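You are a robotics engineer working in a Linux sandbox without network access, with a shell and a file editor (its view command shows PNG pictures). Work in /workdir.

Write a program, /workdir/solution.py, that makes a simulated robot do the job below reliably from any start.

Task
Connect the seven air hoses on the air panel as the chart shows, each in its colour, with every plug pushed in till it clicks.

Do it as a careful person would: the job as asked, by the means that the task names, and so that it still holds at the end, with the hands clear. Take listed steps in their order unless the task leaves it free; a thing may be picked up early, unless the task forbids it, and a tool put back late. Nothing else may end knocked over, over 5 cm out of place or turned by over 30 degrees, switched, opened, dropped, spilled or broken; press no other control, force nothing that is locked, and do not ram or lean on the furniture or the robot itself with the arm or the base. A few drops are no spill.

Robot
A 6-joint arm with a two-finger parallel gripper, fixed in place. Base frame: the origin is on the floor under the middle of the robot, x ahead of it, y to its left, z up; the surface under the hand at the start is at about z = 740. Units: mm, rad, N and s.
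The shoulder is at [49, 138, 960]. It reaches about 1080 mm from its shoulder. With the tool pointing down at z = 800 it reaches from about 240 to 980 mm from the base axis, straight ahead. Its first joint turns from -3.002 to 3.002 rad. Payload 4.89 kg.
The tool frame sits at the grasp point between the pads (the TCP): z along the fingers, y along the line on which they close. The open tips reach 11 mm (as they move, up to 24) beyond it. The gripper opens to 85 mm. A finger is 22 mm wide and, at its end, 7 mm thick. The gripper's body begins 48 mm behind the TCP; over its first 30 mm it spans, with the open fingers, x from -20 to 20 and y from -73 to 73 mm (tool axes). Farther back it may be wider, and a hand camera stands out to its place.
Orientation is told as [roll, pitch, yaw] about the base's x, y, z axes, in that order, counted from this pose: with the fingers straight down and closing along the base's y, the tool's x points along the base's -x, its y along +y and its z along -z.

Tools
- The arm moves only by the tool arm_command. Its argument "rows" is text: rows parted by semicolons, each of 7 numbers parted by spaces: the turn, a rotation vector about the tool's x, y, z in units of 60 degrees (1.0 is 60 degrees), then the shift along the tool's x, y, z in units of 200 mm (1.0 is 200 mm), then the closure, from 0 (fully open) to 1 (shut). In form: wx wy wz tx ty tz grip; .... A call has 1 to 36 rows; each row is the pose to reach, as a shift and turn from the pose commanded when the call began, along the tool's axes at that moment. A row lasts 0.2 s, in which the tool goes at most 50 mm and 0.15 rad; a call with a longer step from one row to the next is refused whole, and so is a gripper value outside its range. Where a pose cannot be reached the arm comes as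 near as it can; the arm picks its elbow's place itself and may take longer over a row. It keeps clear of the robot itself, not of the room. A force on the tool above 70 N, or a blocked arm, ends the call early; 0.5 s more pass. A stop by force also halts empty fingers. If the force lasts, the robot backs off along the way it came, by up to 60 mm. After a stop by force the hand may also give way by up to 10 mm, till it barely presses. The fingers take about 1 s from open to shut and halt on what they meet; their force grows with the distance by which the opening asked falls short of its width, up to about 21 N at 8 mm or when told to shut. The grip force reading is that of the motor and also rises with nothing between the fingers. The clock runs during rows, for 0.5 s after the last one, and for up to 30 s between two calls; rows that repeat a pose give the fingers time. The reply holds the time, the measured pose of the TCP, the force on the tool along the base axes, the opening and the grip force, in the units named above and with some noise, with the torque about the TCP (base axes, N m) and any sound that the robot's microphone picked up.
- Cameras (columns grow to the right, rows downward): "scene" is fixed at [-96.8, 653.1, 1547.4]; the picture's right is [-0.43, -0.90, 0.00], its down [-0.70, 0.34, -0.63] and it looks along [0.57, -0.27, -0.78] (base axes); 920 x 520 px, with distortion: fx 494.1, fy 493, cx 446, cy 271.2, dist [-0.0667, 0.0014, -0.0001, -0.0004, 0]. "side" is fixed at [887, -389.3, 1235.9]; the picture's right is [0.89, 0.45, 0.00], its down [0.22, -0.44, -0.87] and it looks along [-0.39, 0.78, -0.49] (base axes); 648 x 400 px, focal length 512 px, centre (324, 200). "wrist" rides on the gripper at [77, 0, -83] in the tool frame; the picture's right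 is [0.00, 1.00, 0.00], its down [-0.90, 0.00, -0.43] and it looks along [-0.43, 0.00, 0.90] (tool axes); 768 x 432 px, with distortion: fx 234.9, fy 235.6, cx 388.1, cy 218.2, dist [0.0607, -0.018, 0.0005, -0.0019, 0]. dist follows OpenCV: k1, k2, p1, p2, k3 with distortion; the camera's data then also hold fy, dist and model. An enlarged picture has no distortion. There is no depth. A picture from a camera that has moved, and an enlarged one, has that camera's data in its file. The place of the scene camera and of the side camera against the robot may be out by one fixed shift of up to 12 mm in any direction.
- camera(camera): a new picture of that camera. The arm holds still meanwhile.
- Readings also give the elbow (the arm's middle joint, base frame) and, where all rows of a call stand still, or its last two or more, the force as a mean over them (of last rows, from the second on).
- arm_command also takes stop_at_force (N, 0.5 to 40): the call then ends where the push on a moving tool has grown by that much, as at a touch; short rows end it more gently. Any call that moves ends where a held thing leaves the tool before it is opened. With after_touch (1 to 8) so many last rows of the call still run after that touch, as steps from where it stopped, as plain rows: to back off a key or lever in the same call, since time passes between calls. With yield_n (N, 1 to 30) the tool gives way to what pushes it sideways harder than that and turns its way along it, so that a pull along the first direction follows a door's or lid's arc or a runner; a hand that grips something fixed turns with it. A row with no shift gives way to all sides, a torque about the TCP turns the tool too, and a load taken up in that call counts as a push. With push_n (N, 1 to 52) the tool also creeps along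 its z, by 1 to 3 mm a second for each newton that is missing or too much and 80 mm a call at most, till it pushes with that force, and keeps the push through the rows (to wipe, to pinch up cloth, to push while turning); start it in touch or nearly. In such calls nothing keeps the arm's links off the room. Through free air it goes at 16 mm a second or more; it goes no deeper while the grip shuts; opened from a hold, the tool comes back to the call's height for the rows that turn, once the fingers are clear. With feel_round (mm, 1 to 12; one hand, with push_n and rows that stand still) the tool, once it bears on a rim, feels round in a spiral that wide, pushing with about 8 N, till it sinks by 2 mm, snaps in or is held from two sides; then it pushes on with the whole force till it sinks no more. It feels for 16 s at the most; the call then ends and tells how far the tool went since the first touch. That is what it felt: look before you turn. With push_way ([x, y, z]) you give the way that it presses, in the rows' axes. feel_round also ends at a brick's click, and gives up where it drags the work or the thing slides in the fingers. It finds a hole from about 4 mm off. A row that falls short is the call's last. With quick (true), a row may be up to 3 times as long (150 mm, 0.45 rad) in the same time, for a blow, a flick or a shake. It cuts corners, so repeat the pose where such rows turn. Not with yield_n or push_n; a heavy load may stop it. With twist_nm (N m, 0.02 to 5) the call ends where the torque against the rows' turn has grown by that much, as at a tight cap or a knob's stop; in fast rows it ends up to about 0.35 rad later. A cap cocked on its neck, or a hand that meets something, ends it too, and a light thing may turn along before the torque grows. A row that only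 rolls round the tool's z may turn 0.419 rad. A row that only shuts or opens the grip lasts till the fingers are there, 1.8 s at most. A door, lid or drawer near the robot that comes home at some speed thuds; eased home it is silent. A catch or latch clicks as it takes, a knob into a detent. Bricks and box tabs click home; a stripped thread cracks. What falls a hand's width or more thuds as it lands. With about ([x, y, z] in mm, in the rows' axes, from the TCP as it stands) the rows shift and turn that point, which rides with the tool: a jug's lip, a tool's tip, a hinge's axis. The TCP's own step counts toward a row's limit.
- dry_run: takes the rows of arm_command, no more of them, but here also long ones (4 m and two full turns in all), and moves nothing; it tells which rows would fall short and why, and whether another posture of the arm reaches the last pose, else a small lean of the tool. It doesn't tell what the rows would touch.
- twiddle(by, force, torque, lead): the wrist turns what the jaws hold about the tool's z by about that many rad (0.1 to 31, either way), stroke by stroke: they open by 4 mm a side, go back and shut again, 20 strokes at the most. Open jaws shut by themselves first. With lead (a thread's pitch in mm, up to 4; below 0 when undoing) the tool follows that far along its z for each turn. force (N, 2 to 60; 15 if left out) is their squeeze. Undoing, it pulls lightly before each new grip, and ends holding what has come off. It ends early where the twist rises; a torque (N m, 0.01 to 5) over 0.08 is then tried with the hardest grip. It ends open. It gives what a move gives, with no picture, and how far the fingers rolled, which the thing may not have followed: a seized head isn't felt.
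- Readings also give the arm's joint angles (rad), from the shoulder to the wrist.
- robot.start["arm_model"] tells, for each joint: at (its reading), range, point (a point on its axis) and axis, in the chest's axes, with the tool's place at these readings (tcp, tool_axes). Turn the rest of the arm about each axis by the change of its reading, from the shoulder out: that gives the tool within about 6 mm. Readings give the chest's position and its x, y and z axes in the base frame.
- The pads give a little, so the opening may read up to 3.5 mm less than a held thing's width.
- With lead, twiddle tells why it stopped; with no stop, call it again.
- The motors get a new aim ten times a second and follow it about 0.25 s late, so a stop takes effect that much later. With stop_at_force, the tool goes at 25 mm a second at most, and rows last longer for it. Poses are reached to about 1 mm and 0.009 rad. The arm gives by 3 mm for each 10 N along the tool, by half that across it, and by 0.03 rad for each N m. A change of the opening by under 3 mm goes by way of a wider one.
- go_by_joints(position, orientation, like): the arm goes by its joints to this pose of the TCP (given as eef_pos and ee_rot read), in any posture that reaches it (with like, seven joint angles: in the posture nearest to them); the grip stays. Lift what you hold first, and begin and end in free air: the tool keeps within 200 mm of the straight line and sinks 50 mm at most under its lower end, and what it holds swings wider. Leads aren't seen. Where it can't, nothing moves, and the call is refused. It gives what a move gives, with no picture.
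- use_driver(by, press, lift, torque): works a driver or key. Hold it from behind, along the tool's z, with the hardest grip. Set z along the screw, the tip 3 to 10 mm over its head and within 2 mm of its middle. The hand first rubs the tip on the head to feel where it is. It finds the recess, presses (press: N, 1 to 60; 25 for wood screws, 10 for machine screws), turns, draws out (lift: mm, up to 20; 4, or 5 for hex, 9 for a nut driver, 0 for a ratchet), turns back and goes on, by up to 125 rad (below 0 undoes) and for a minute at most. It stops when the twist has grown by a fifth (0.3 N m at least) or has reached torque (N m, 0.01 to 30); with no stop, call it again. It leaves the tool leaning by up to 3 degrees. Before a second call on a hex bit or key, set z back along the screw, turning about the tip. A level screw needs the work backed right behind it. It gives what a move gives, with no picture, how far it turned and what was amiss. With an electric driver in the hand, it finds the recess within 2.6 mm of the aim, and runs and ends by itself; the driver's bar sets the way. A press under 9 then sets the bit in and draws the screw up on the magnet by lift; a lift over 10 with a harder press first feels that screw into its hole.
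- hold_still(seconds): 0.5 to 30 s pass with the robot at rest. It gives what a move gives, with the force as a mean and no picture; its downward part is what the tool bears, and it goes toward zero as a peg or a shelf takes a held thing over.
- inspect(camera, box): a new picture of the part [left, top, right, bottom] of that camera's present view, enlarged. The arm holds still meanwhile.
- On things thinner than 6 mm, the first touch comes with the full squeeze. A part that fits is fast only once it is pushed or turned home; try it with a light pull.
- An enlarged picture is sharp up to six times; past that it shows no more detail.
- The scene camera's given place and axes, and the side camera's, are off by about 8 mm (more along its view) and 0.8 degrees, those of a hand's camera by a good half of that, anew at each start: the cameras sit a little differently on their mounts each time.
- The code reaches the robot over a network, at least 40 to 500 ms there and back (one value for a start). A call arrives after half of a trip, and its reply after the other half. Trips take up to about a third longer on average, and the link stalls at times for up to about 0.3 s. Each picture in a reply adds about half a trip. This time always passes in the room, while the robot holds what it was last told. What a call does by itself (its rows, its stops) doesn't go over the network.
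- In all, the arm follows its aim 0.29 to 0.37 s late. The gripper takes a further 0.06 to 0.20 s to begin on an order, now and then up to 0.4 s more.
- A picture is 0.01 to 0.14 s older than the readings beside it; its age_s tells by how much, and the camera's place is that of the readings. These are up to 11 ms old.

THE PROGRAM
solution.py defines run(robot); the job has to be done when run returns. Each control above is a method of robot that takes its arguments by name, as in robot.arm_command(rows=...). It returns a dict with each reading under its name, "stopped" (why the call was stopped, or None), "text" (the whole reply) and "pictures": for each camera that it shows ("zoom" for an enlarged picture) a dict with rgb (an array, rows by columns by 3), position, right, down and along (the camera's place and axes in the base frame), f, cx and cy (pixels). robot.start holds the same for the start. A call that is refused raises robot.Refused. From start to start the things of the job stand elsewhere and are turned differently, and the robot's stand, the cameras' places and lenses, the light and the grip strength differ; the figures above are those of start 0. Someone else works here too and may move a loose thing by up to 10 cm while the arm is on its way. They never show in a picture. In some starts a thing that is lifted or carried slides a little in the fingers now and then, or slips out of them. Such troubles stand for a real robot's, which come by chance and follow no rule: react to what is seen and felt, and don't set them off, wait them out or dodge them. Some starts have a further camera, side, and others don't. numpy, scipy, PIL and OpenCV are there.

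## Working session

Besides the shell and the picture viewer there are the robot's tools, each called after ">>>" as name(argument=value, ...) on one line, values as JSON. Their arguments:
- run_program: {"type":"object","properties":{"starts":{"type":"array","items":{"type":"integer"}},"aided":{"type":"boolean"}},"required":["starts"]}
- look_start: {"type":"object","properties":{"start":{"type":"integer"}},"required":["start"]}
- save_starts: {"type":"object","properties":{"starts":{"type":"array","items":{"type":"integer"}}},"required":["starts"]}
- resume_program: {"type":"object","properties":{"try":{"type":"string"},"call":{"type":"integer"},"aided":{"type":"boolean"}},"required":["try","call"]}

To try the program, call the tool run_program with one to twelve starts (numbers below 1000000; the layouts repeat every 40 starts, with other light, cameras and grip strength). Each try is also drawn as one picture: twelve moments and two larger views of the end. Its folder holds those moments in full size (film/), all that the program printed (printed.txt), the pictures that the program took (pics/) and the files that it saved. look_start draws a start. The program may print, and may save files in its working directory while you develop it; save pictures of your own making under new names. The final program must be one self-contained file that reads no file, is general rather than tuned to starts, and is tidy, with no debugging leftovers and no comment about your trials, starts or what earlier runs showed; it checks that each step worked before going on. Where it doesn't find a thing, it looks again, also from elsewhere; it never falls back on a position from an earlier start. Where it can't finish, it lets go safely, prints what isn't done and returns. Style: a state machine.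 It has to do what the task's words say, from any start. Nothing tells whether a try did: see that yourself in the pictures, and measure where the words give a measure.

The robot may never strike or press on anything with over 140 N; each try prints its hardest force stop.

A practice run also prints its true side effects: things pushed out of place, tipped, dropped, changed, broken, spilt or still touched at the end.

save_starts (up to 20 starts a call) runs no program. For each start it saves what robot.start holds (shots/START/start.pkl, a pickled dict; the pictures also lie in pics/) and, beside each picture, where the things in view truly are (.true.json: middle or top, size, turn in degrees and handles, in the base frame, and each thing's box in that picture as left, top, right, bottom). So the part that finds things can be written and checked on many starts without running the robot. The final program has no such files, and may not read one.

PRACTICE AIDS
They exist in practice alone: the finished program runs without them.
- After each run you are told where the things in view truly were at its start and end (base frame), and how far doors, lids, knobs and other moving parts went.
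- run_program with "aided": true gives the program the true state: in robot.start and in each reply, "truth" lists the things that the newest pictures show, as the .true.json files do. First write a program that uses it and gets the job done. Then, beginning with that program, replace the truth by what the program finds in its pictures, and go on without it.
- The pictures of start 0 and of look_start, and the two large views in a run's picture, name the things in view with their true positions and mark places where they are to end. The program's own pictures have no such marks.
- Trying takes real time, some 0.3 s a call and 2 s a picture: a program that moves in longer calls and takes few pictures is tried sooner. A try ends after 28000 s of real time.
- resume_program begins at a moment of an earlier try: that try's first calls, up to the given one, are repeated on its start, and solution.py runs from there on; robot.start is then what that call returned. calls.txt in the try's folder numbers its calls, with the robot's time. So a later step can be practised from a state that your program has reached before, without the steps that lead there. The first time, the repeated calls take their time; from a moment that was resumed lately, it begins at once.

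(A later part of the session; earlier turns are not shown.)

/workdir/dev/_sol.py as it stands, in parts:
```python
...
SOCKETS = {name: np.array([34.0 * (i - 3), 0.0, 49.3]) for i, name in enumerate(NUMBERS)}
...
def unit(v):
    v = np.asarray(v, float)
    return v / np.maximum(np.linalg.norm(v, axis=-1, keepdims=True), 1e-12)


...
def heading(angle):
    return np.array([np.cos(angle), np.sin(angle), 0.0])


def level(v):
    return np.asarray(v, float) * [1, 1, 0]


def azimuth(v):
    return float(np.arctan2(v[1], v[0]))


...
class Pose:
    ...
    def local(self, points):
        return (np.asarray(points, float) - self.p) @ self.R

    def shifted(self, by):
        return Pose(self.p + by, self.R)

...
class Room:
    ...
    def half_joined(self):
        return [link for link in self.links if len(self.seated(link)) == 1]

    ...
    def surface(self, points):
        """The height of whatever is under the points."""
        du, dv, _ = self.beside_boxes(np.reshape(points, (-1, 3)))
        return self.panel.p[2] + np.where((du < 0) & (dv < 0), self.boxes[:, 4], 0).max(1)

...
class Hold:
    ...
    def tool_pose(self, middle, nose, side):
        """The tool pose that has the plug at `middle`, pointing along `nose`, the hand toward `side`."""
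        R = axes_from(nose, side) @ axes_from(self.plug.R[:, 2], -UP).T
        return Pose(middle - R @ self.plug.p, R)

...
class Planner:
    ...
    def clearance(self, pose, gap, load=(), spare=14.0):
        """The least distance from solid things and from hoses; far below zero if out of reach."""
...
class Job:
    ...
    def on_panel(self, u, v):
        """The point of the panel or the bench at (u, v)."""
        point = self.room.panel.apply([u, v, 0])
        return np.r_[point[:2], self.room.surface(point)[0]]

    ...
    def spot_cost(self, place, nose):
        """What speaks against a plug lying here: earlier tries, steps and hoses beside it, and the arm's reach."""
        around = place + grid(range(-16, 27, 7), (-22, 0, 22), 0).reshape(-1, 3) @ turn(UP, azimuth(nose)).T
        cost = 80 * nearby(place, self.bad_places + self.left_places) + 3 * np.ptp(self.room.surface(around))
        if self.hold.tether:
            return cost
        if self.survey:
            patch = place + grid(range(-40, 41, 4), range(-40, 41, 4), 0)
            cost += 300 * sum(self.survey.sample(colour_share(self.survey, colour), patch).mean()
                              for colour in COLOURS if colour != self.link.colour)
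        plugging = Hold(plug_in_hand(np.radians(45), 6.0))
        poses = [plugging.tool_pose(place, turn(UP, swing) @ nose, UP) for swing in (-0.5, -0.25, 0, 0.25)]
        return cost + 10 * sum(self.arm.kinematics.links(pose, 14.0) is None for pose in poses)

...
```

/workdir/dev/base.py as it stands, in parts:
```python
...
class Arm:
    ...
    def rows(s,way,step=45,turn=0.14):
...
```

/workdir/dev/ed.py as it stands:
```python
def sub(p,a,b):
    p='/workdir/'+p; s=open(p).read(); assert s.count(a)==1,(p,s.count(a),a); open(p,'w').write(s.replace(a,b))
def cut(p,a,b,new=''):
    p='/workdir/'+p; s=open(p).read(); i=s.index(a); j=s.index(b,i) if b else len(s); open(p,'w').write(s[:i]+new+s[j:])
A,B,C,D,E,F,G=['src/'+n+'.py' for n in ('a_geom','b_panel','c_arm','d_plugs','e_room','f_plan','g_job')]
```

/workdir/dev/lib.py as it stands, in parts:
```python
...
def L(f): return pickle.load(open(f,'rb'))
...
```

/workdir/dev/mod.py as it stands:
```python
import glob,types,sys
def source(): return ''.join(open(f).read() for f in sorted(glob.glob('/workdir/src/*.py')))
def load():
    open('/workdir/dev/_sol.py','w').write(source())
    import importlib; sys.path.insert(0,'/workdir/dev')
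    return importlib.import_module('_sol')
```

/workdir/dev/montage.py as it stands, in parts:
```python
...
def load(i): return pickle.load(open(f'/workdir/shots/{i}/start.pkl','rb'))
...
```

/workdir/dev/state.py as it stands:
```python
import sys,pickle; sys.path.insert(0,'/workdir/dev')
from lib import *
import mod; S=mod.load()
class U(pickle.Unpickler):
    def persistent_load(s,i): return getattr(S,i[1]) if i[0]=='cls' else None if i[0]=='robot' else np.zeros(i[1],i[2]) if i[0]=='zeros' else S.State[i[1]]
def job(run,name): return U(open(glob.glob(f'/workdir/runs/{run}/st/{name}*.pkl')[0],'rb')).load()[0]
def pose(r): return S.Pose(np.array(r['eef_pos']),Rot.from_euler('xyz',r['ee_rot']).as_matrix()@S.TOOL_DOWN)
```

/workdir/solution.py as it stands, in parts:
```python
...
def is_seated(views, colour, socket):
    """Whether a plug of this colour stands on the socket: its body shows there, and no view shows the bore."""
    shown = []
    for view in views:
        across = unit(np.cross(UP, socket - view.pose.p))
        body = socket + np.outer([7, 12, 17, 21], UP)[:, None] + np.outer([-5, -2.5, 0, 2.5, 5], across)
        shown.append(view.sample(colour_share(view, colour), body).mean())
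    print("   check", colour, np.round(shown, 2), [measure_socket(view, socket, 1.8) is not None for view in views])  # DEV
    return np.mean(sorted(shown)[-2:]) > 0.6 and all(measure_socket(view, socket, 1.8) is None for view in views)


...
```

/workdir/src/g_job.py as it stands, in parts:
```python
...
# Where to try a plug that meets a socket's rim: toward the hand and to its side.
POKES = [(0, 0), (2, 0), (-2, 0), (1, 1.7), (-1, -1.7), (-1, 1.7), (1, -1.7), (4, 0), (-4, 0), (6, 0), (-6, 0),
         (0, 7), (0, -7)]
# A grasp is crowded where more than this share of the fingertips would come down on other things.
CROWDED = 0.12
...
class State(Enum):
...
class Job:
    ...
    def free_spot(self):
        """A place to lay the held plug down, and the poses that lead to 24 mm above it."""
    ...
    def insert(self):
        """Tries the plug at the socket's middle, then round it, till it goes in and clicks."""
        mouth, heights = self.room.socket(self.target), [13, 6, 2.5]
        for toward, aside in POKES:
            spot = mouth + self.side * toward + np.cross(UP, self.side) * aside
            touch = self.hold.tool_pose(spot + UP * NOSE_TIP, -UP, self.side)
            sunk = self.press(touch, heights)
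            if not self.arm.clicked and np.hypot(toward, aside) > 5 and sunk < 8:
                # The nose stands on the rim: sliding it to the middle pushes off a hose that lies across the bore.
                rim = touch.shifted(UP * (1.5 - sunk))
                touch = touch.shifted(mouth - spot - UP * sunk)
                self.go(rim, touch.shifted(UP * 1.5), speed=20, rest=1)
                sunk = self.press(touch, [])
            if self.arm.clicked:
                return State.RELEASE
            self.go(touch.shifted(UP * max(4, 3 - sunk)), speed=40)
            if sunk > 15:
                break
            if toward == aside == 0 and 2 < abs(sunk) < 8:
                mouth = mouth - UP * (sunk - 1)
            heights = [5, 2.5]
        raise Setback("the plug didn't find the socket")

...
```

View /workdir/view/a.jpg

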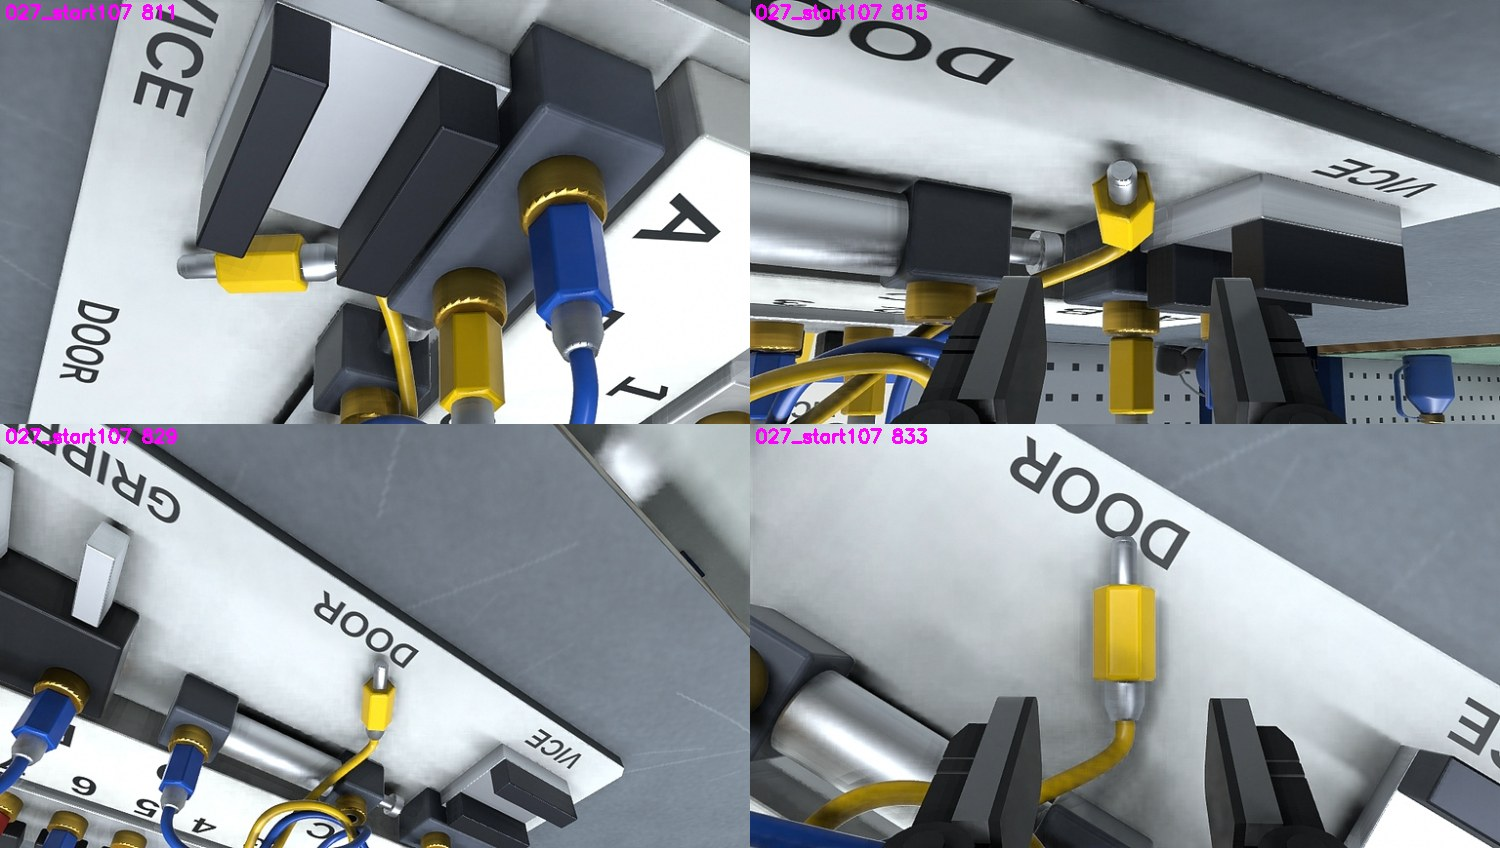

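```bash
cd /workdir && dev/py - <<'EOF'
from ed import *
cut(G,"            if not self.arm.clicked and np.hypot(toward, aside) > 5 and sunk < 8:","            if self.arm.clicked:\n                return State.RELEASE","")
sub(G,'''POKES = [(0, 0), (2, 0), (-2, 0), (1, 1.7), (-1, -1.7), (-1, 1.7), (1, -1.7), (4, 0), (-4, 0), (6, 0), (-6, 0),
         (0, 7), (0, -7)]
''','''POKES = [(0, 0), (2, 0), (-2, 0), (1, 1.7), (-1, -1.7), (-1, 1.7), (1, -1.7), (4, 0), (-4, 0), (0, 4), (0, -4),
         (6, 0), (-6, 0), (3, 3.5), (-3, -3.5), (-3, 3.5), (3, -3.5)]
''')
EOF
grep -n "def nearby" -A5 src/*.py; sed -n '/def insert/,/def press/p' src/g_job.py
cat > /tmp/spots.py <<'EOF'
from state import *
import os,sys
np.set_printoptions(suppress=True,precision=0)
for run in sorted(os.listdir('/workdir/runs')):
    if run[:3]<'025' or not os.path.exists(f'/workdir/runs/{run}/st'): continue
    for f in sorted(os.listdir(f'/workdir/runs/{run}/st'),key=lambda f:int(f.split('_')[0])):
        if 'MOVE_HOSE' not in f: continue
        j=job(run,f[:-4])
        if not j.hold.tether: continue
        j.__dict__.setdefault('left_places',[])
        place,_=j.free_spot(); L=j.room.panel.local
        print(run,f,j.hold.tether,'->',j.target,''.join(sorted(j.room.plugged)),'slant %.0f over %.0f'%(np.degrees(np.arccos(j.hold.plug.R[2,2])),j.hold.overhang),'from',L(j.link.free),'to',L(place),[L(p)[:2] for p in j.bad_places+j.left_places][:4])
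EOF
dev/py /tmp/spots.py | sed 's/array//g'
```

```text
src/a_geom.py:84:def nearby(place, others):
src/a_geom.py-85-    """How many of the other places lie close to this one."""
src/a_geom.py-86-    return sum(np.linalg.norm(place - other) < 35 for other in others)
src/a_geom.py-87-
src/a_geom.py-88-
src/a_geom.py-89-def axes_from(z, x):
    def insert(self):
        """Tries the plug at the socket's middle, then round it, till it goes in and clicks."""
        mouth, heights = self.room.socket(self.target), [13, 6, 2.5]
        for toward, aside in POKES:
            spot = mouth + self.side * toward + np.cross(UP, self.side) * aside
            touch = self.hold.tool_pose(spot + UP * NOSE_TIP, -UP, self.side)
            sunk = self.press(touch, heights)
            if self.arm.clicked:
                return State.RELEASE
            self.go(touch.shifted(UP * max(4, 3 - sunk)), speed=40)
            if sunk > 15:
                break
            if toward == aside == 0 and 2 < abs(sunk) < 8:
                mouth = mouth - UP * (sunk - 1)
            heights = [5, 2.5]
        raise Setback("the plug didn't find the socket")

    def press(self, touch, heights):
025_start109 572_MOVE_HOSE.pkl 3 -> A 1234567EFG slant 90 over 74 from [ -58. -218.   10.] to [-255.  -80.    7.] [([ -58., -218.])]
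025_start109 619_MOVE_HOSE.pkl 4 -> B 1234567AEFG slant 110 over 38 from [  55. -211.   13.] to [   0. -235.    7.] [([  55., -211.])]
025_start109 638_MOVE_HOSE.pkl 4 -> B 1234567AEFG slant 110 over 38 from [  57. -216.    9.] to [   0. -235.    7.] [([  55., -211.]), ([  57., -216.])]
025_start63 598_MOVE_HOSE.pkl 4 -> B 1234567AEFG slant 70 over 74 from [  84. -220.    9.] to [  41. -231.    7.] [([  84., -220.])]
025_start63 617_MOVE_HOSE.pkl 4 -> B 1234567AEFG slant 70 over 74 from [  84. -220.   10.] to [  41. -231.    7.] [([  84., -220.]), ([  84., -220.])]
025_start87 590_MOVE_HOSE.pkl 4 -> B 1234567AEF slant 90 over 50 from [  50. -227.    9.] to [  -0. -235.    7.] [([  50., -227.])]
025_start87 609_MOVE_HOSE.pkl 4 -> B 1234567AEF slant 70 over 38 from [  48. -228.    8.] to [  -0. -235.    7.] [([  50., -227.]), ([  48., -228.])]
025_start87 651_MOVE_HOSE.pkl 1 -> D 1234567ABEF slant 90 over 62 from [-109. -226.    9.] to [-306. -118.    7.] [([-109., -226.])]
025_start94 462_MOVE_HOSE.pkl 3 -> A 1234567EFG slant 90 over 50 from [  54. -217.   10.] to [-265.  -41.    7.] [([  54., -217.])]
025_start94 509_MOVE_HOSE.pkl 4 -> B 1234567AEFG slant 90 over 74 from [  77. -217.   10.] to [  41. -231.    7.] [([  77., -217.])]
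025_start94 528_MOVE_HOSE.pkl 4 -> B 1234567AEFG slant 90 over 74 from [  76. -217.   10.] to [  41. -231.    7.] [([  77., -217.]), ([  76., -217.])]
026_start100 389_MOVE_HOSE.pkl 1 -> D 1234567ABEFG slant 70 over 50 from [-117. -222.    8.] to [-323.  -80.    7.] [([-117., -222.])]
026_start106 211_MOVE_HOSE.pkl 6 -> E 567FG slant 110 over 50 from [  99. -189.   19.] to [  27. -231.    7.] [([  99., -189.])]
026_start98 416_MOVE_HOSE.pkl 1 -> D 1234567ABEFG slant 90 over 74 from [-101. -229.    9.] to [-323.  -80.    7.] [([-101., -229.])]
026_start99 444_MOVE_HOSE.pkl 1 -> D 1234567ABEFG slant 105 over 0 from [-118. -218.   10.] to [-231. -153.    7.] [([-118., -219.]), ([-118., -219.]), ([-118., -218.])]
027_start107 189_MOVE_HOSE.pkl 5 -> F 567G slant 61 over 0 from [  43. -239.    9.] to [  34. -235.    7.] []
027_start107 517_MOVE_HOSE.pkl F -> 5 23467EFG slant 90 over 50 from [ 56. -27.  44.] to [ 147. -239.    7.] [([ 56., -27.])]
027_start107 820_MOVE_HOSE.pkl 2 -> C 1234567ABDEFG slant 135 over 0 from [ -92. -152.   19.] to [ -39. -162.   17.] [([ -92., -152.])]
027_start107 890_MOVE_HOSE.pkl 2 -> C 1234567ABDEFG slant 61 over 0 from [ -42. -162.   16.] to [-299.  -41.    7.] [([ -92., -152.])]
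027_start107 908_MOVE_HOSE.pkl 2 -> C 1234567ABDEFG slant 120 over 0 from [-206.  -16.   13.] to [-223.  -56.    7.] [([-206.,  -16.]), ([ -92., -152.]), ([ -42., -162.])]
027_start107 1007_MOVE_HOSE.pkl 2 -> C 1234567ABDEFG slant 61 over 0 from [-225.  -60.   10.] to [-299.  -41.    7.] [([ -92., -152.]), ([ -42., -162.]), ([-206.,  -16.])]
027_start107 1097_MOVE_HOSE.pkl 2 -> C 1234567ABDEFG slant 61 over 0 from [-212.  -49.   10.] to [-299.  -41.    7.] [([ -92., -152.]), ([ -42., -162.]), ([-206.,  -16.]), ([-225.,  -60.])]
027_start107 1138_MOVE_HOSE.pkl 2 -> C 1234567ABDEFG slant 120 over 0 from [-216.  -58.   12.] to [-241. -100.    7.] [([-213.,  -60.]), ([-216.,  -58.]), ([ -92., -152.]), ([ -42., -162.])]
027_start107 1221_MOVE_HOSE.pkl 2 -> C 1234567ABDEFG slant 61 over 0 from [-242. -106.   10.] to [-299.  -41.    7.] [([-213.,  -60.]), ([ -92., -152.]), ([ -42., -162.]), ([-206.,  -16.])]
027_start107 1311_MOVE_HOSE.pkl 2 -> C 1234567ABDEFG slant 61 over 0 from [-247.  -22.    7.] to [-299.  -41.    7.] [([ -92., -152.]), ([ -42., -162.]), ([-206.,  -16.]), ([-225.,  -60.])]
027_start107 1390_MOVE_HOSE.pkl 2 -> C 1234567ABDEFG slant 61 over 0 from [-250.  -26.    8.] to [-299.  -41.    7.] [([ -92., -152.]), ([ -42., -162.]), ([-206.,  -16.]), ([-225.,  -60.])]
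027_start110 078_MOVE_HOSE.pkl 7 -> G 7 slant 90 over 98 from [ 216. -140.    7.] to [  46. -155.   17.] [([ 216., -140.])]
027_start110 095_MOVE_HOSE.pkl 7 -> G 7 slant 90 over 62 from [  53. -131.   26.] to [ 253. -180.    7.] [([  53., -131.]), ([ 216., -140.])]
027_start110 595_MOVE_HOSE.pkl 3 -> A 1234567EFG slant 90 over 50 from [ -85. -216.   10.] to [-265.  -41.    7.] [([ -85., -216.])]
027_start110 644_MOVE_HOSE.pkl 3 -> A 1234567EFG slant 61 over 0 from [-212.  -90.   16.] to [-265.  -41.    7.] [([ -85., -216.])]
027_start110 776_MOVE_HOSE.pkl 2 -> C 1234567ABDEFG slant 90 over 38 from [ -16. -101.   46.] to [ -27. -231.    7.] [([ -15., -101.]), ([ -16., -101.])]
027_start111 499_MOVE_HOSE.pkl 3 -> A 1234567EFG slant 61 over 0 from [ -82. -260.    7.] to [-255.  -80.    7.] []
027_start111 584_MOVE_HOSE.pkl 1 -> D 1234567ABEFG slant 55 over 0 from [-125. -225.    8.] to [-323.  -80.    7.] [([-125., -226.]), ([-125., -225.])]
027_start111 692_MOVE_HOSE.pkl 1 -> D 1234567ABEFG slant 61 over 0 from [  56. -163.   17.] to [-290.  -68.    7.] [([-125., -226.]), ([-125., -225.])]
027_start112 250_MOVE_HOSE.pkl F -> 5 67FG slant 90 over 38 from [ 21. -25.  41.] to [ -31. -162.   17.] [([ 21., -25.])]
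027_start112 280_MOVE_HOSE.pkl F -> 5 67FG slant 90 over 38 from [ -18. -167.   17.] to [ -64. -174.   17.] [([ -18., -166.]), ([ -18., -167.]), ([ 21., -25.])]
027_start112 323_MOVE_HOSE.pkl 6 -> E 567FG slant 135 over 0 from [ 133. -186.   18.] to [ 109. -231.    7.] [([ 133., -186.])]
027_start112 402_MOVE_HOSE.pkl 6 -> E 567FG slant 90 over 0 from [275. -15.   8.] to [ 109. -231.    7.] [([275., -15.])]
027_start112 796_MOVE_HOSE.pkl 3 -> A 1234567EFG slant 61 over 0 from [  -7. -216.   10.] to [-265.  -41.    7.] []
027_start112 847_MOVE_HOSE.pkl 4 -> B 1234567AEFG slant 90 over 38 from [ 103. -170.   23.] to [  41. -231.    7.] [([ 103., -169.]), ([ 103., -170.])]
028_start107 908_MOVE_HOSE.pkl 2 -> C 1234567ABDEFG slant 61 over 0 from [ -42. -162.   16.] to [-299.  -41.    7.] [([ -92., -152.])]
028_start107 1000_MOVE_HOSE.pkl 2 -> C 1234567ABDEFG slant 61 over 0 from [-206.  -15.   14.] to [-299.  -41.    7.] [([ -92., -152.]), ([ -42., -162.])]
028_start107 1018_MOVE_HOSE.pkl 2 -> C 1234567ABDEFG slant 75 over 0 from [-208. -103.    9.] to [-289.  -80.    7.] [([-208., -103.]), ([ -92., -152.]), ([ -42., -162.]), ([-206.,  -15.])]
```

```bash
cd /workdir && cat > /tmp/spots2.py <<'EOF'
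from state import *
np.set_printoptions(suppress=True,precision=0)
for run,f in (('027_start107','820'),('027_start107','890'),('027_start107','1007'),('026_start100','389'),('026_start98','416'),('026_start99','444'),('027_start111','692'),('027_start111','584')):
    j=job(run,f+'_MOVE'); j.__dict__.setdefault('left_places',[]); hold,room=j.hold,j.room; L=room.panel.local
    start=S.SOCKETS[hold.tether][:2]; rows=[]
    for a in range(-50,-171,-10):
        for radius in (135,165,200,235):
            spot=start+S.heading(np.radians(a))[:2]*radius
            origin,place=j.on_panel(*start),j.on_panel(*spot)+S.UP*7
            nose=S.unit(S.level(place-origin)); lowest=hold.tool_pose(place-nose*hold.overhang,nose,S.UP)
            rise=next((r for r in range(0,9+int(hold.overhang/2),2) if j.planner.clearance(lowest.shifted(S.UP*r),30)[0]>0),None)
            if rise is None or spot[1]<-250 or room.surface(place)[0]>room.panel.p[2]+11: continue
            s1,s2=j.planner.clearance(lowest,30)[1],room.hoses.query(place)[0]-20
            c=3*max(0,30-min(s1,s2))+rise+j.spot_cost(place,nose)+np.linalg.norm(place-j.link.free)/10
            rows.append((round(c),a,radius,tuple(spot.round()),round(s1),round(s2),round(j.spot_cost(place,nose))))
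    rows.sort(); print(run,f,j.target,[ (l.number,L(l.free)[:2].round().tolist()) for l in room.half_joined()]); print('  best',rows[0]); [print('  front',r) for r in [r for r in rows if r[1]>-115][:4]]
EOF
dev/py /tmp/spots2.py | sed 's/np.float64//g'
```

```text
027_start107 820 C [('2', [-92.0, -152.0])]
  best (5, -80, 165, ((-39.0), (-162.0)), 72, 89, 0)
  front (5, -80, 165, ((-39.0), (-162.0)), 72, 89, 0)
  front (8, -100, 235, ((-109.0), (-231.0)), 128, 126, 0)
  front (8, -70, 165, ((-12.0), (-155.0)), 54, 70, 0)
  front (10, -80, 235, ((-27.0), (-231.0)), 133, 136, 0)
027_start107 890 C [('2', [-42.0, -162.0])]
  best (29, -170, 235, ((-299.0), (-41.0)), 38, 144, 0)
  front (44, -80, 235, ((-27.0), (-231.0)), 18, 136, 0)
  front (55, -90, 235, ((-68.0), (-235.0)), 14, 139, 0)
  front (81, -100, 235, ((-109.0), (-231.0)), 6, 126, 0)
  front (116, -70, 235, ((12.0), (-221.0)), 7, 117, 30)
027_start107 1007 C [('2', [-225.0, -60.0])]
  best (12, -170, 235, ((-299.0), (-41.0)), 35, 144, 0)
  front (80, -80, 235, ((-27.0), (-231.0)), 13, 136, 0)
  front (88, -90, 235, ((-68.0), (-235.0)), 10, 139, 0)
  front (105, -100, 235, ((-109.0), (-231.0)), 3, 126, 0)
  front (164, -80, 200, ((-33.0), (-197.0)), -5, 107, 30)
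026_start100 389 D [('1', [-117.0, -222.0]), ('2', [-108.0, -245.0])]
  best (29, -160, 235, ((-323.0), (-80.0)), 37, 153, 0)
  front (127, -60, 235, ((16.0), (-204.0)), 4, 96, 30)
  front (129, -80, 235, ((-61.0), (-231.0)), -6, 24, 0)
  front (153, -70, 235, ((-22.0), (-221.0)), -3, 62, 30)
  front (154, -50, 235, ((49.0), (-180.0)), 5, 84, 30)
026_start98 416 D [('1', [-101.0, -229.0]), ('2', [-115.0, -219.0])]
  best (31, -160, 235, ((-323.0), (-80.0)), 43, 153, 0)
  front (86, -60, 235, ((16.0), (-204.0)), 25, 105, 30)
  front (88, -50, 235, ((49.0), (-180.0)), 29, 84, 30)
  front (94, -50, 200, ((27.0), (-153.0)), 14, 78, 0)
  front (127, -80, 235, ((-61.0), (-231.0)), -6, 35, 0)
026_start99 444 D [('1', [-118.0, -218.0]), ('2', [-87.0, -219.0])]
  best (13, -130, 200, ((-231.0), (-153.0)), 51, 87, 0)
  front (40, -110, 235, ((-182.0), (-221.0)), 63, 76, 30)
  front (42, -60, 200, ((-2.0), (-173.0)), 49, 62, 30)
  front (43, -60, 235, ((16.0), (-204.0)), 71, 81, 30)
  front (44, -70, 235, ((-22.0), (-221.0)), 36, 45, 30)
027_start111 692 D [('1', [56.0, -163.0]), ('2', [-122.0, -217.0])]
  best (36, -160, 200, ((-290.0), (-68.0)), 33, 127, 0)
  front (70, -60, 235, ((16.0), (-204.0)), 19, 111, 30)
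  front (73, -80, 235, ((-61.0), (-231.0)), 10, 43, 0)
  front (94, -50, 235, ((49.0), (-180.0)), 9, 84, 30)
  front (102, -70, 235, ((-22.0), (-221.0)), 12, 80, 30)
027_start111 584 D [('1', [-125.0, -225.0]), ('2', [-122.0, -217.0])]
  best (24, -160, 235, ((-323.0), (-80.0)), 32, 153, 0)
  front (134, -80, 235, ((-61.0), (-231.0)), -13, 43, 0)
  front (150, -60, 235, ((16.0), (-204.0)), -5, 111, 30)
  front (152, -50, 235, ((49.0), (-180.0)), -5, 84, 30)
  front (175, -70, 235, ((-22.0), (-221.0)), -12, 80, 30)
```

```bash
cd /workdir && dev/py - <<'EOF'
from ed import *
sub(G,'''        """What speaks against a plug lying here: earlier tries, steps and hoses beside it, and the arm's reach."""
''','''        """What speaks against a plug lying here: earlier tries, steps and hoses beside it, and the arm's reach.

        A hose that is plugged in at one end should not be swung past seated plugs, where it would tangle.
        """
''')
sub(G,'''        if self.hold.tether:
            return cost
''','''        if tether := self.hold.tether:
            low, high = sorted(azimuth(end - SOCKETS[tether])
                               for end in (SOCKETS[self.target], self.room.panel.local(place)))
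            return cost + 35 * sum(low < azimuth(SOCKETS[name] - SOCKETS[tether]) < high
                                   for name in self.room.plugged - {tether})
''')
EOF
dev/py /tmp/spots.py | sed 's/array//g' | cut -c1-135
```

```text
025_start109 572_MOVE_HOSE.pkl 3 -> A 1234567EFG slant 90 over 74 from [ -58. -218.   10.] to [-255.  -80.    7.] [([ -58., -218.])]
025_start109 619_MOVE_HOSE.pkl 4 -> B 1234567AEFG slant 110 over 38 from [  55. -211.   13.] to [   0. -235.    7.] [([  55., -211.])]
025_start109 638_MOVE_HOSE.pkl 4 -> B 1234567AEFG slant 110 over 38 from [  57. -216.    9.] to [   0. -235.    7.] [([  55., -211.]), 
025_start63 598_MOVE_HOSE.pkl 4 -> B 1234567AEFG slant 70 over 74 from [  84. -220.    9.] to [  41. -231.    7.] [([  84., -220.])]
025_start63 617_MOVE_HOSE.pkl 4 -> B 1234567AEFG slant 70 over 74 from [  84. -220.   10.] to [  41. -231.    7.] [([  84., -220.]), ([
025_start87 590_MOVE_HOSE.pkl 4 -> B 1234567AEF slant 90 over 50 from [  50. -227.    9.] to [  -0. -235.    7.] [([  50., -227.])]
025_start87 609_MOVE_HOSE.pkl 4 -> B 1234567AEF slant 70 over 38 from [  48. -228.    8.] to [  -0. -235.    7.] [([  50., -227.]), ([ 
025_start87 651_MOVE_HOSE.pkl 1 -> D 1234567ABEF slant 90 over 62 from [-109. -226.    9.] to [  16. -204.   17.] [([-109., -226.])]
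025_start94 462_MOVE_HOSE.pkl 3 -> A 1234567EFG slant 90 over 50 from [  54. -217.   10.] to [-265.  -41.    7.] [([  54., -217.])]
025_start94 509_MOVE_HOSE.pkl 4 -> B 1234567AEFG slant 90 over 74 from [  77. -217.   10.] to [  41. -231.    7.] [([  77., -217.])]
025_start94 528_MOVE_HOSE.pkl 4 -> B 1234567AEFG slant 90 over 74 from [  76. -217.   10.] to [  41. -231.    7.] [([  77., -217.]), ([
026_start100 389_MOVE_HOSE.pkl 1 -> D 1234567ABEFG slant 70 over 50 from [-117. -222.    8.] to [-323.  -80.    7.] [([-117., -222.])]
026_start106 211_MOVE_HOSE.pkl 6 -> E 567FG slant 110 over 50 from [  99. -189.   19.] to [  27. -231.    7.] [([  99., -189.])]
026_start98 416_MOVE_HOSE.pkl 1 -> D 1234567ABEFG slant 90 over 74 from [-101. -229.    9.] to [  16. -204.   17.] [([-101., -229.])]
026_start99 444_MOVE_HOSE.pkl 1 -> D 1234567ABEFG slant 105 over 0 from [-118. -218.   10.] to [  -2. -173.   17.] [([-118., -219.]), (
027_start107 189_MOVE_HOSE.pkl 5 -> F 567G slant 61 over 0 from [  43. -239.    9.] to [  34. -235.    7.] []
027_start107 517_MOVE_HOSE.pkl F -> 5 23467EFG slant 90 over 50 from [ 56. -27.  44.] to [ 147. -239.    7.] [([ 56., -27.])]
027_start107 820_MOVE_HOSE.pkl 2 -> C 1234567ABDEFG slant 135 over 0 from [ -92. -152.   19.] to [ -39. -162.   17.] [([ -92., -152.])]
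027_start107 890_MOVE_HOSE.pkl 2 -> C 1234567ABDEFG slant 61 over 0 from [ -42. -162.   16.] to [ -27. -231.    7.] [([ -92., -152.])]
027_start107 908_MOVE_HOSE.pkl 2 -> C 1234567ABDEFG slant 120 over 0 from [-206.  -16.   13.] to [-109. -231.    7.] [([-206.,  -16.]),
027_start107 1007_MOVE_HOSE.pkl 2 -> C 1234567ABDEFG slant 61 over 0 from [-225.  -60.   10.] to [ -27. -231.    7.] [([ -92., -152.]),
027_start107 1097_MOVE_HOSE.pkl 2 -> C 1234567ABDEFG slant 61 over 0 from [-212.  -49.   10.] to [ -27. -231.    7.] [([ -92., -152.]),
027_start107 1138_MOVE_HOSE.pkl 2 -> C 1234567ABDEFG slant 120 over 0 from [-216.  -58.   12.] to [-109. -231.    7.] [([-213.,  -60.])
027_start107 1221_MOVE_HOSE.pkl 2 -> C 1234567ABDEFG slant 61 over 0 from [-242. -106.   10.] to [ -27. -231.    7.] [([-213.,  -60.]),
027_start107 1311_MOVE_HOSE.pkl 2 -> C 1234567ABDEFG slant 61 over 0 from [-247.  -22.    7.] to [ -27. -231.    7.] [([ -92., -152.]),
027_start107 1390_MOVE_HOSE.pkl 2 -> C 1234567ABDEFG slant 61 over 0 from [-250.  -26.    8.] to [ -27. -231.    7.] [([ -92., -152.]),
027_start110 078_MOVE_HOSE.pkl 7 -> G 7 slant 90 over 98 from [ 216. -140.    7.] to [  46. -155.   17.] [([ 216., -140.])]
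027_start110 095_MOVE_HOSE.pkl 7 -> G 7 slant 90 over 62 from [  53. -131.   26.] to [ 253. -180.    7.] [([  53., -131.]), ([ 216., -1
027_start110 595_MOVE_HOSE.pkl 3 -> A 1234567EFG slant 90 over 50 from [ -85. -216.   10.] to [-265.  -41.    7.] [([ -85., -216.])]
027_start110 644_MOVE_HOSE.pkl 3 -> A 1234567EFG slant 61 over 0 from [-212.  -90.   16.] to [-265.  -41.    7.] [([ -85., -216.])]
027_start110 776_MOVE_HOSE.pkl 2 -> C 1234567ABDEFG slant 90 over 38 from [ -16. -101.   46.] to [ -27. -231.    7.] [([ -15., -101.]),
027_start111 499_MOVE_HOSE.pkl 3 -> A 1234567EFG slant 61 over 0 from [ -82. -260.    7.] to [-255.  -80.    7.] []
027_start111 584_MOVE_HOSE.pkl 1 -> D 1234567ABEFG slant 55 over 0 from [-125. -225.    8.] to [-323.  -80.    7.] [([-125., -226.]), (
027_start111 692_MOVE_HOSE.pkl 1 -> D 1234567ABEFG slant 61 over 0 from [  56. -163.   17.] to [  16. -204.   17.] [([-125., -226.]), (
027_start112 250_MOVE_HOSE.pkl F -> 5 67FG slant 90 over 38 from [ 21. -25.  41.] to [ -31. -162.   17.] [([ 21., -25.])]
027_start112 280_MOVE_HOSE.pkl F -> 5 67FG slant 90 over 38 from [ -18. -167.   17.] to [ -64. -174.   17.] [([ -18., -166.]), ([ -18.,
027_start112 323_MOVE_HOSE.pkl 6 -> E 567FG slant 135 over 0 from [ 133. -186.   18.] to [ 109. -231.    7.] [([ 133., -186.])]
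027_start112 402_MOVE_HOSE.pkl 6 -> E 567FG slant 90 over 0 from [275. -15.   8.] to [ 109. -231.    7.] [([275., -15.])]
027_start112 796_MOVE_HOSE.pkl 3 -> A 1234567EFG slant 61 over 0 from [  -7. -216.   10.] to [-265.  -41.    7.] []
027_start112 847_MOVE_HOSE.pkl 4 -> B 1234567AEFG slant 90 over 38 from [ 103. -170.   23.] to [  41. -231.    7.] [([ 103., -169.]), (
028_start107 908_MOVE_HOSE.pkl 2 -> C 1234567ABDEFG slant 61 over 0 from [ -42. -162.   16.] to [ -27. -231.    7.] [([ -92., -152.])]
028_start107 1000_MOVE_HOSE.pkl 2 -> C 1234567ABDEFG slant 61 over 0 from [-206.  -15.   14.] to [ -27. -231.    7.] [([ -92., -152.]),
028_start107 1018_MOVE_HOSE.pkl 2 -> C 1234567ABDEFG slant 75 over 0 from [-208. -103.    9.] to [-109. -231.    7.] [([-208., -103.]),
```

```bash
cd /workdir && cat > /tmp/chk3.py <<'EOF'
D=__import__('pickle').load(open('/tmp/chk.pkl','rb'))
import collections,numpy as np
G=collections.defaultdict(list)
for d in D:
    if d['plugged']: G[d['run'],d['n'],d['name']].append(d)
for k,v in G.items():
    s=sorted(d['old'] for d in v); hole=any(d['hole'] for d in v); new=np.mean(s[-2:])>0.6 and not hole; old=s[-1]>0.6
    if new!=old: print(k,np.round(s,2),hole,old,new)
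EOF
python3 /tmp/chk3.py
```

```text
('023_start45', 676, '3') [0.46 0.66] False True False
('023_start63', 699, '5') [0.17 0.95] False True False
('023_start63', 699, '6') [0.1  0.97] False True False
('024_start91', 450, '5') [0.31 0.83] False True False
('025_start109', 716, '5') [0.33 0.85] False True False
('025_start87', 733, '3') [0.39 0.8 ] False True False
('026_start95', 481, '5') [0.25 0.8 ] False True False
('026_start97', 442, '5') [0.29 0.83] False True False
('026_start97', 442, '7') [0.11 1.  ] False True False
('027_start110', 806, '6') [0.4  0.69] False True False
('027_start111', 243, '5') [0.2  0.88] True True False
('027_start111', 273, '5') [0.18 0.65] True True False
('027_start111', 748, '3') [0.31 0.83] False True False
('027_start111', 748, '5') [0.07 0.82] False True False
('027_start112', 948, '3') [0.02 0.9 ] False True False
```

```bash
cd /workdir && dev/py - <<'EOF'
from ed import *
sub(G,'return cost + 35 * sum(low','return cost + 20 * sum(low')
sub(D,'return np.mean(sorted(shown)[-2:]) > 0.6 and','return max(shown) > 0.6 and')
EOF
python3 dev/build.py; wc solution.py; cat dev/build.py; cat dev/reh.sh
```

```text
 1778 10942 88999 solution.py
import sys; sys.path.insert(0,'/workdir/dev'); import mod
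s=''.join(l for l in mod.source().splitlines(True) if not l.rstrip().endswith('# DEV'))
open(sys.argv[1] if len(sys.argv)>1 else '/workdir/solution.py','w').write(s)
compile(s,'solution.py','exec')
#!/bin/bash
export OMP_NUM_THREADS=1 OPENBLAS_NUM_THREADS=1
cd /workdir; timeout 500 dev/py dev/reh.py 0 20 $1 $2 > /tmp/r1.txt 2>&1 & sleep 1; timeout 500 dev/py dev/reh.py 20 40 $1 $2 > /tmp/r2.txt 2>&1; wait; cat /tmp/r1.txt /tmp/r2.txt > /tmp/r.txt; echo clean: $(grep -c ' 14 t.*\[\]$' /tmp/r.txt); grep -v ' 14 t.*\[\]$' /tmp/r.txt | cut -c1-250
```

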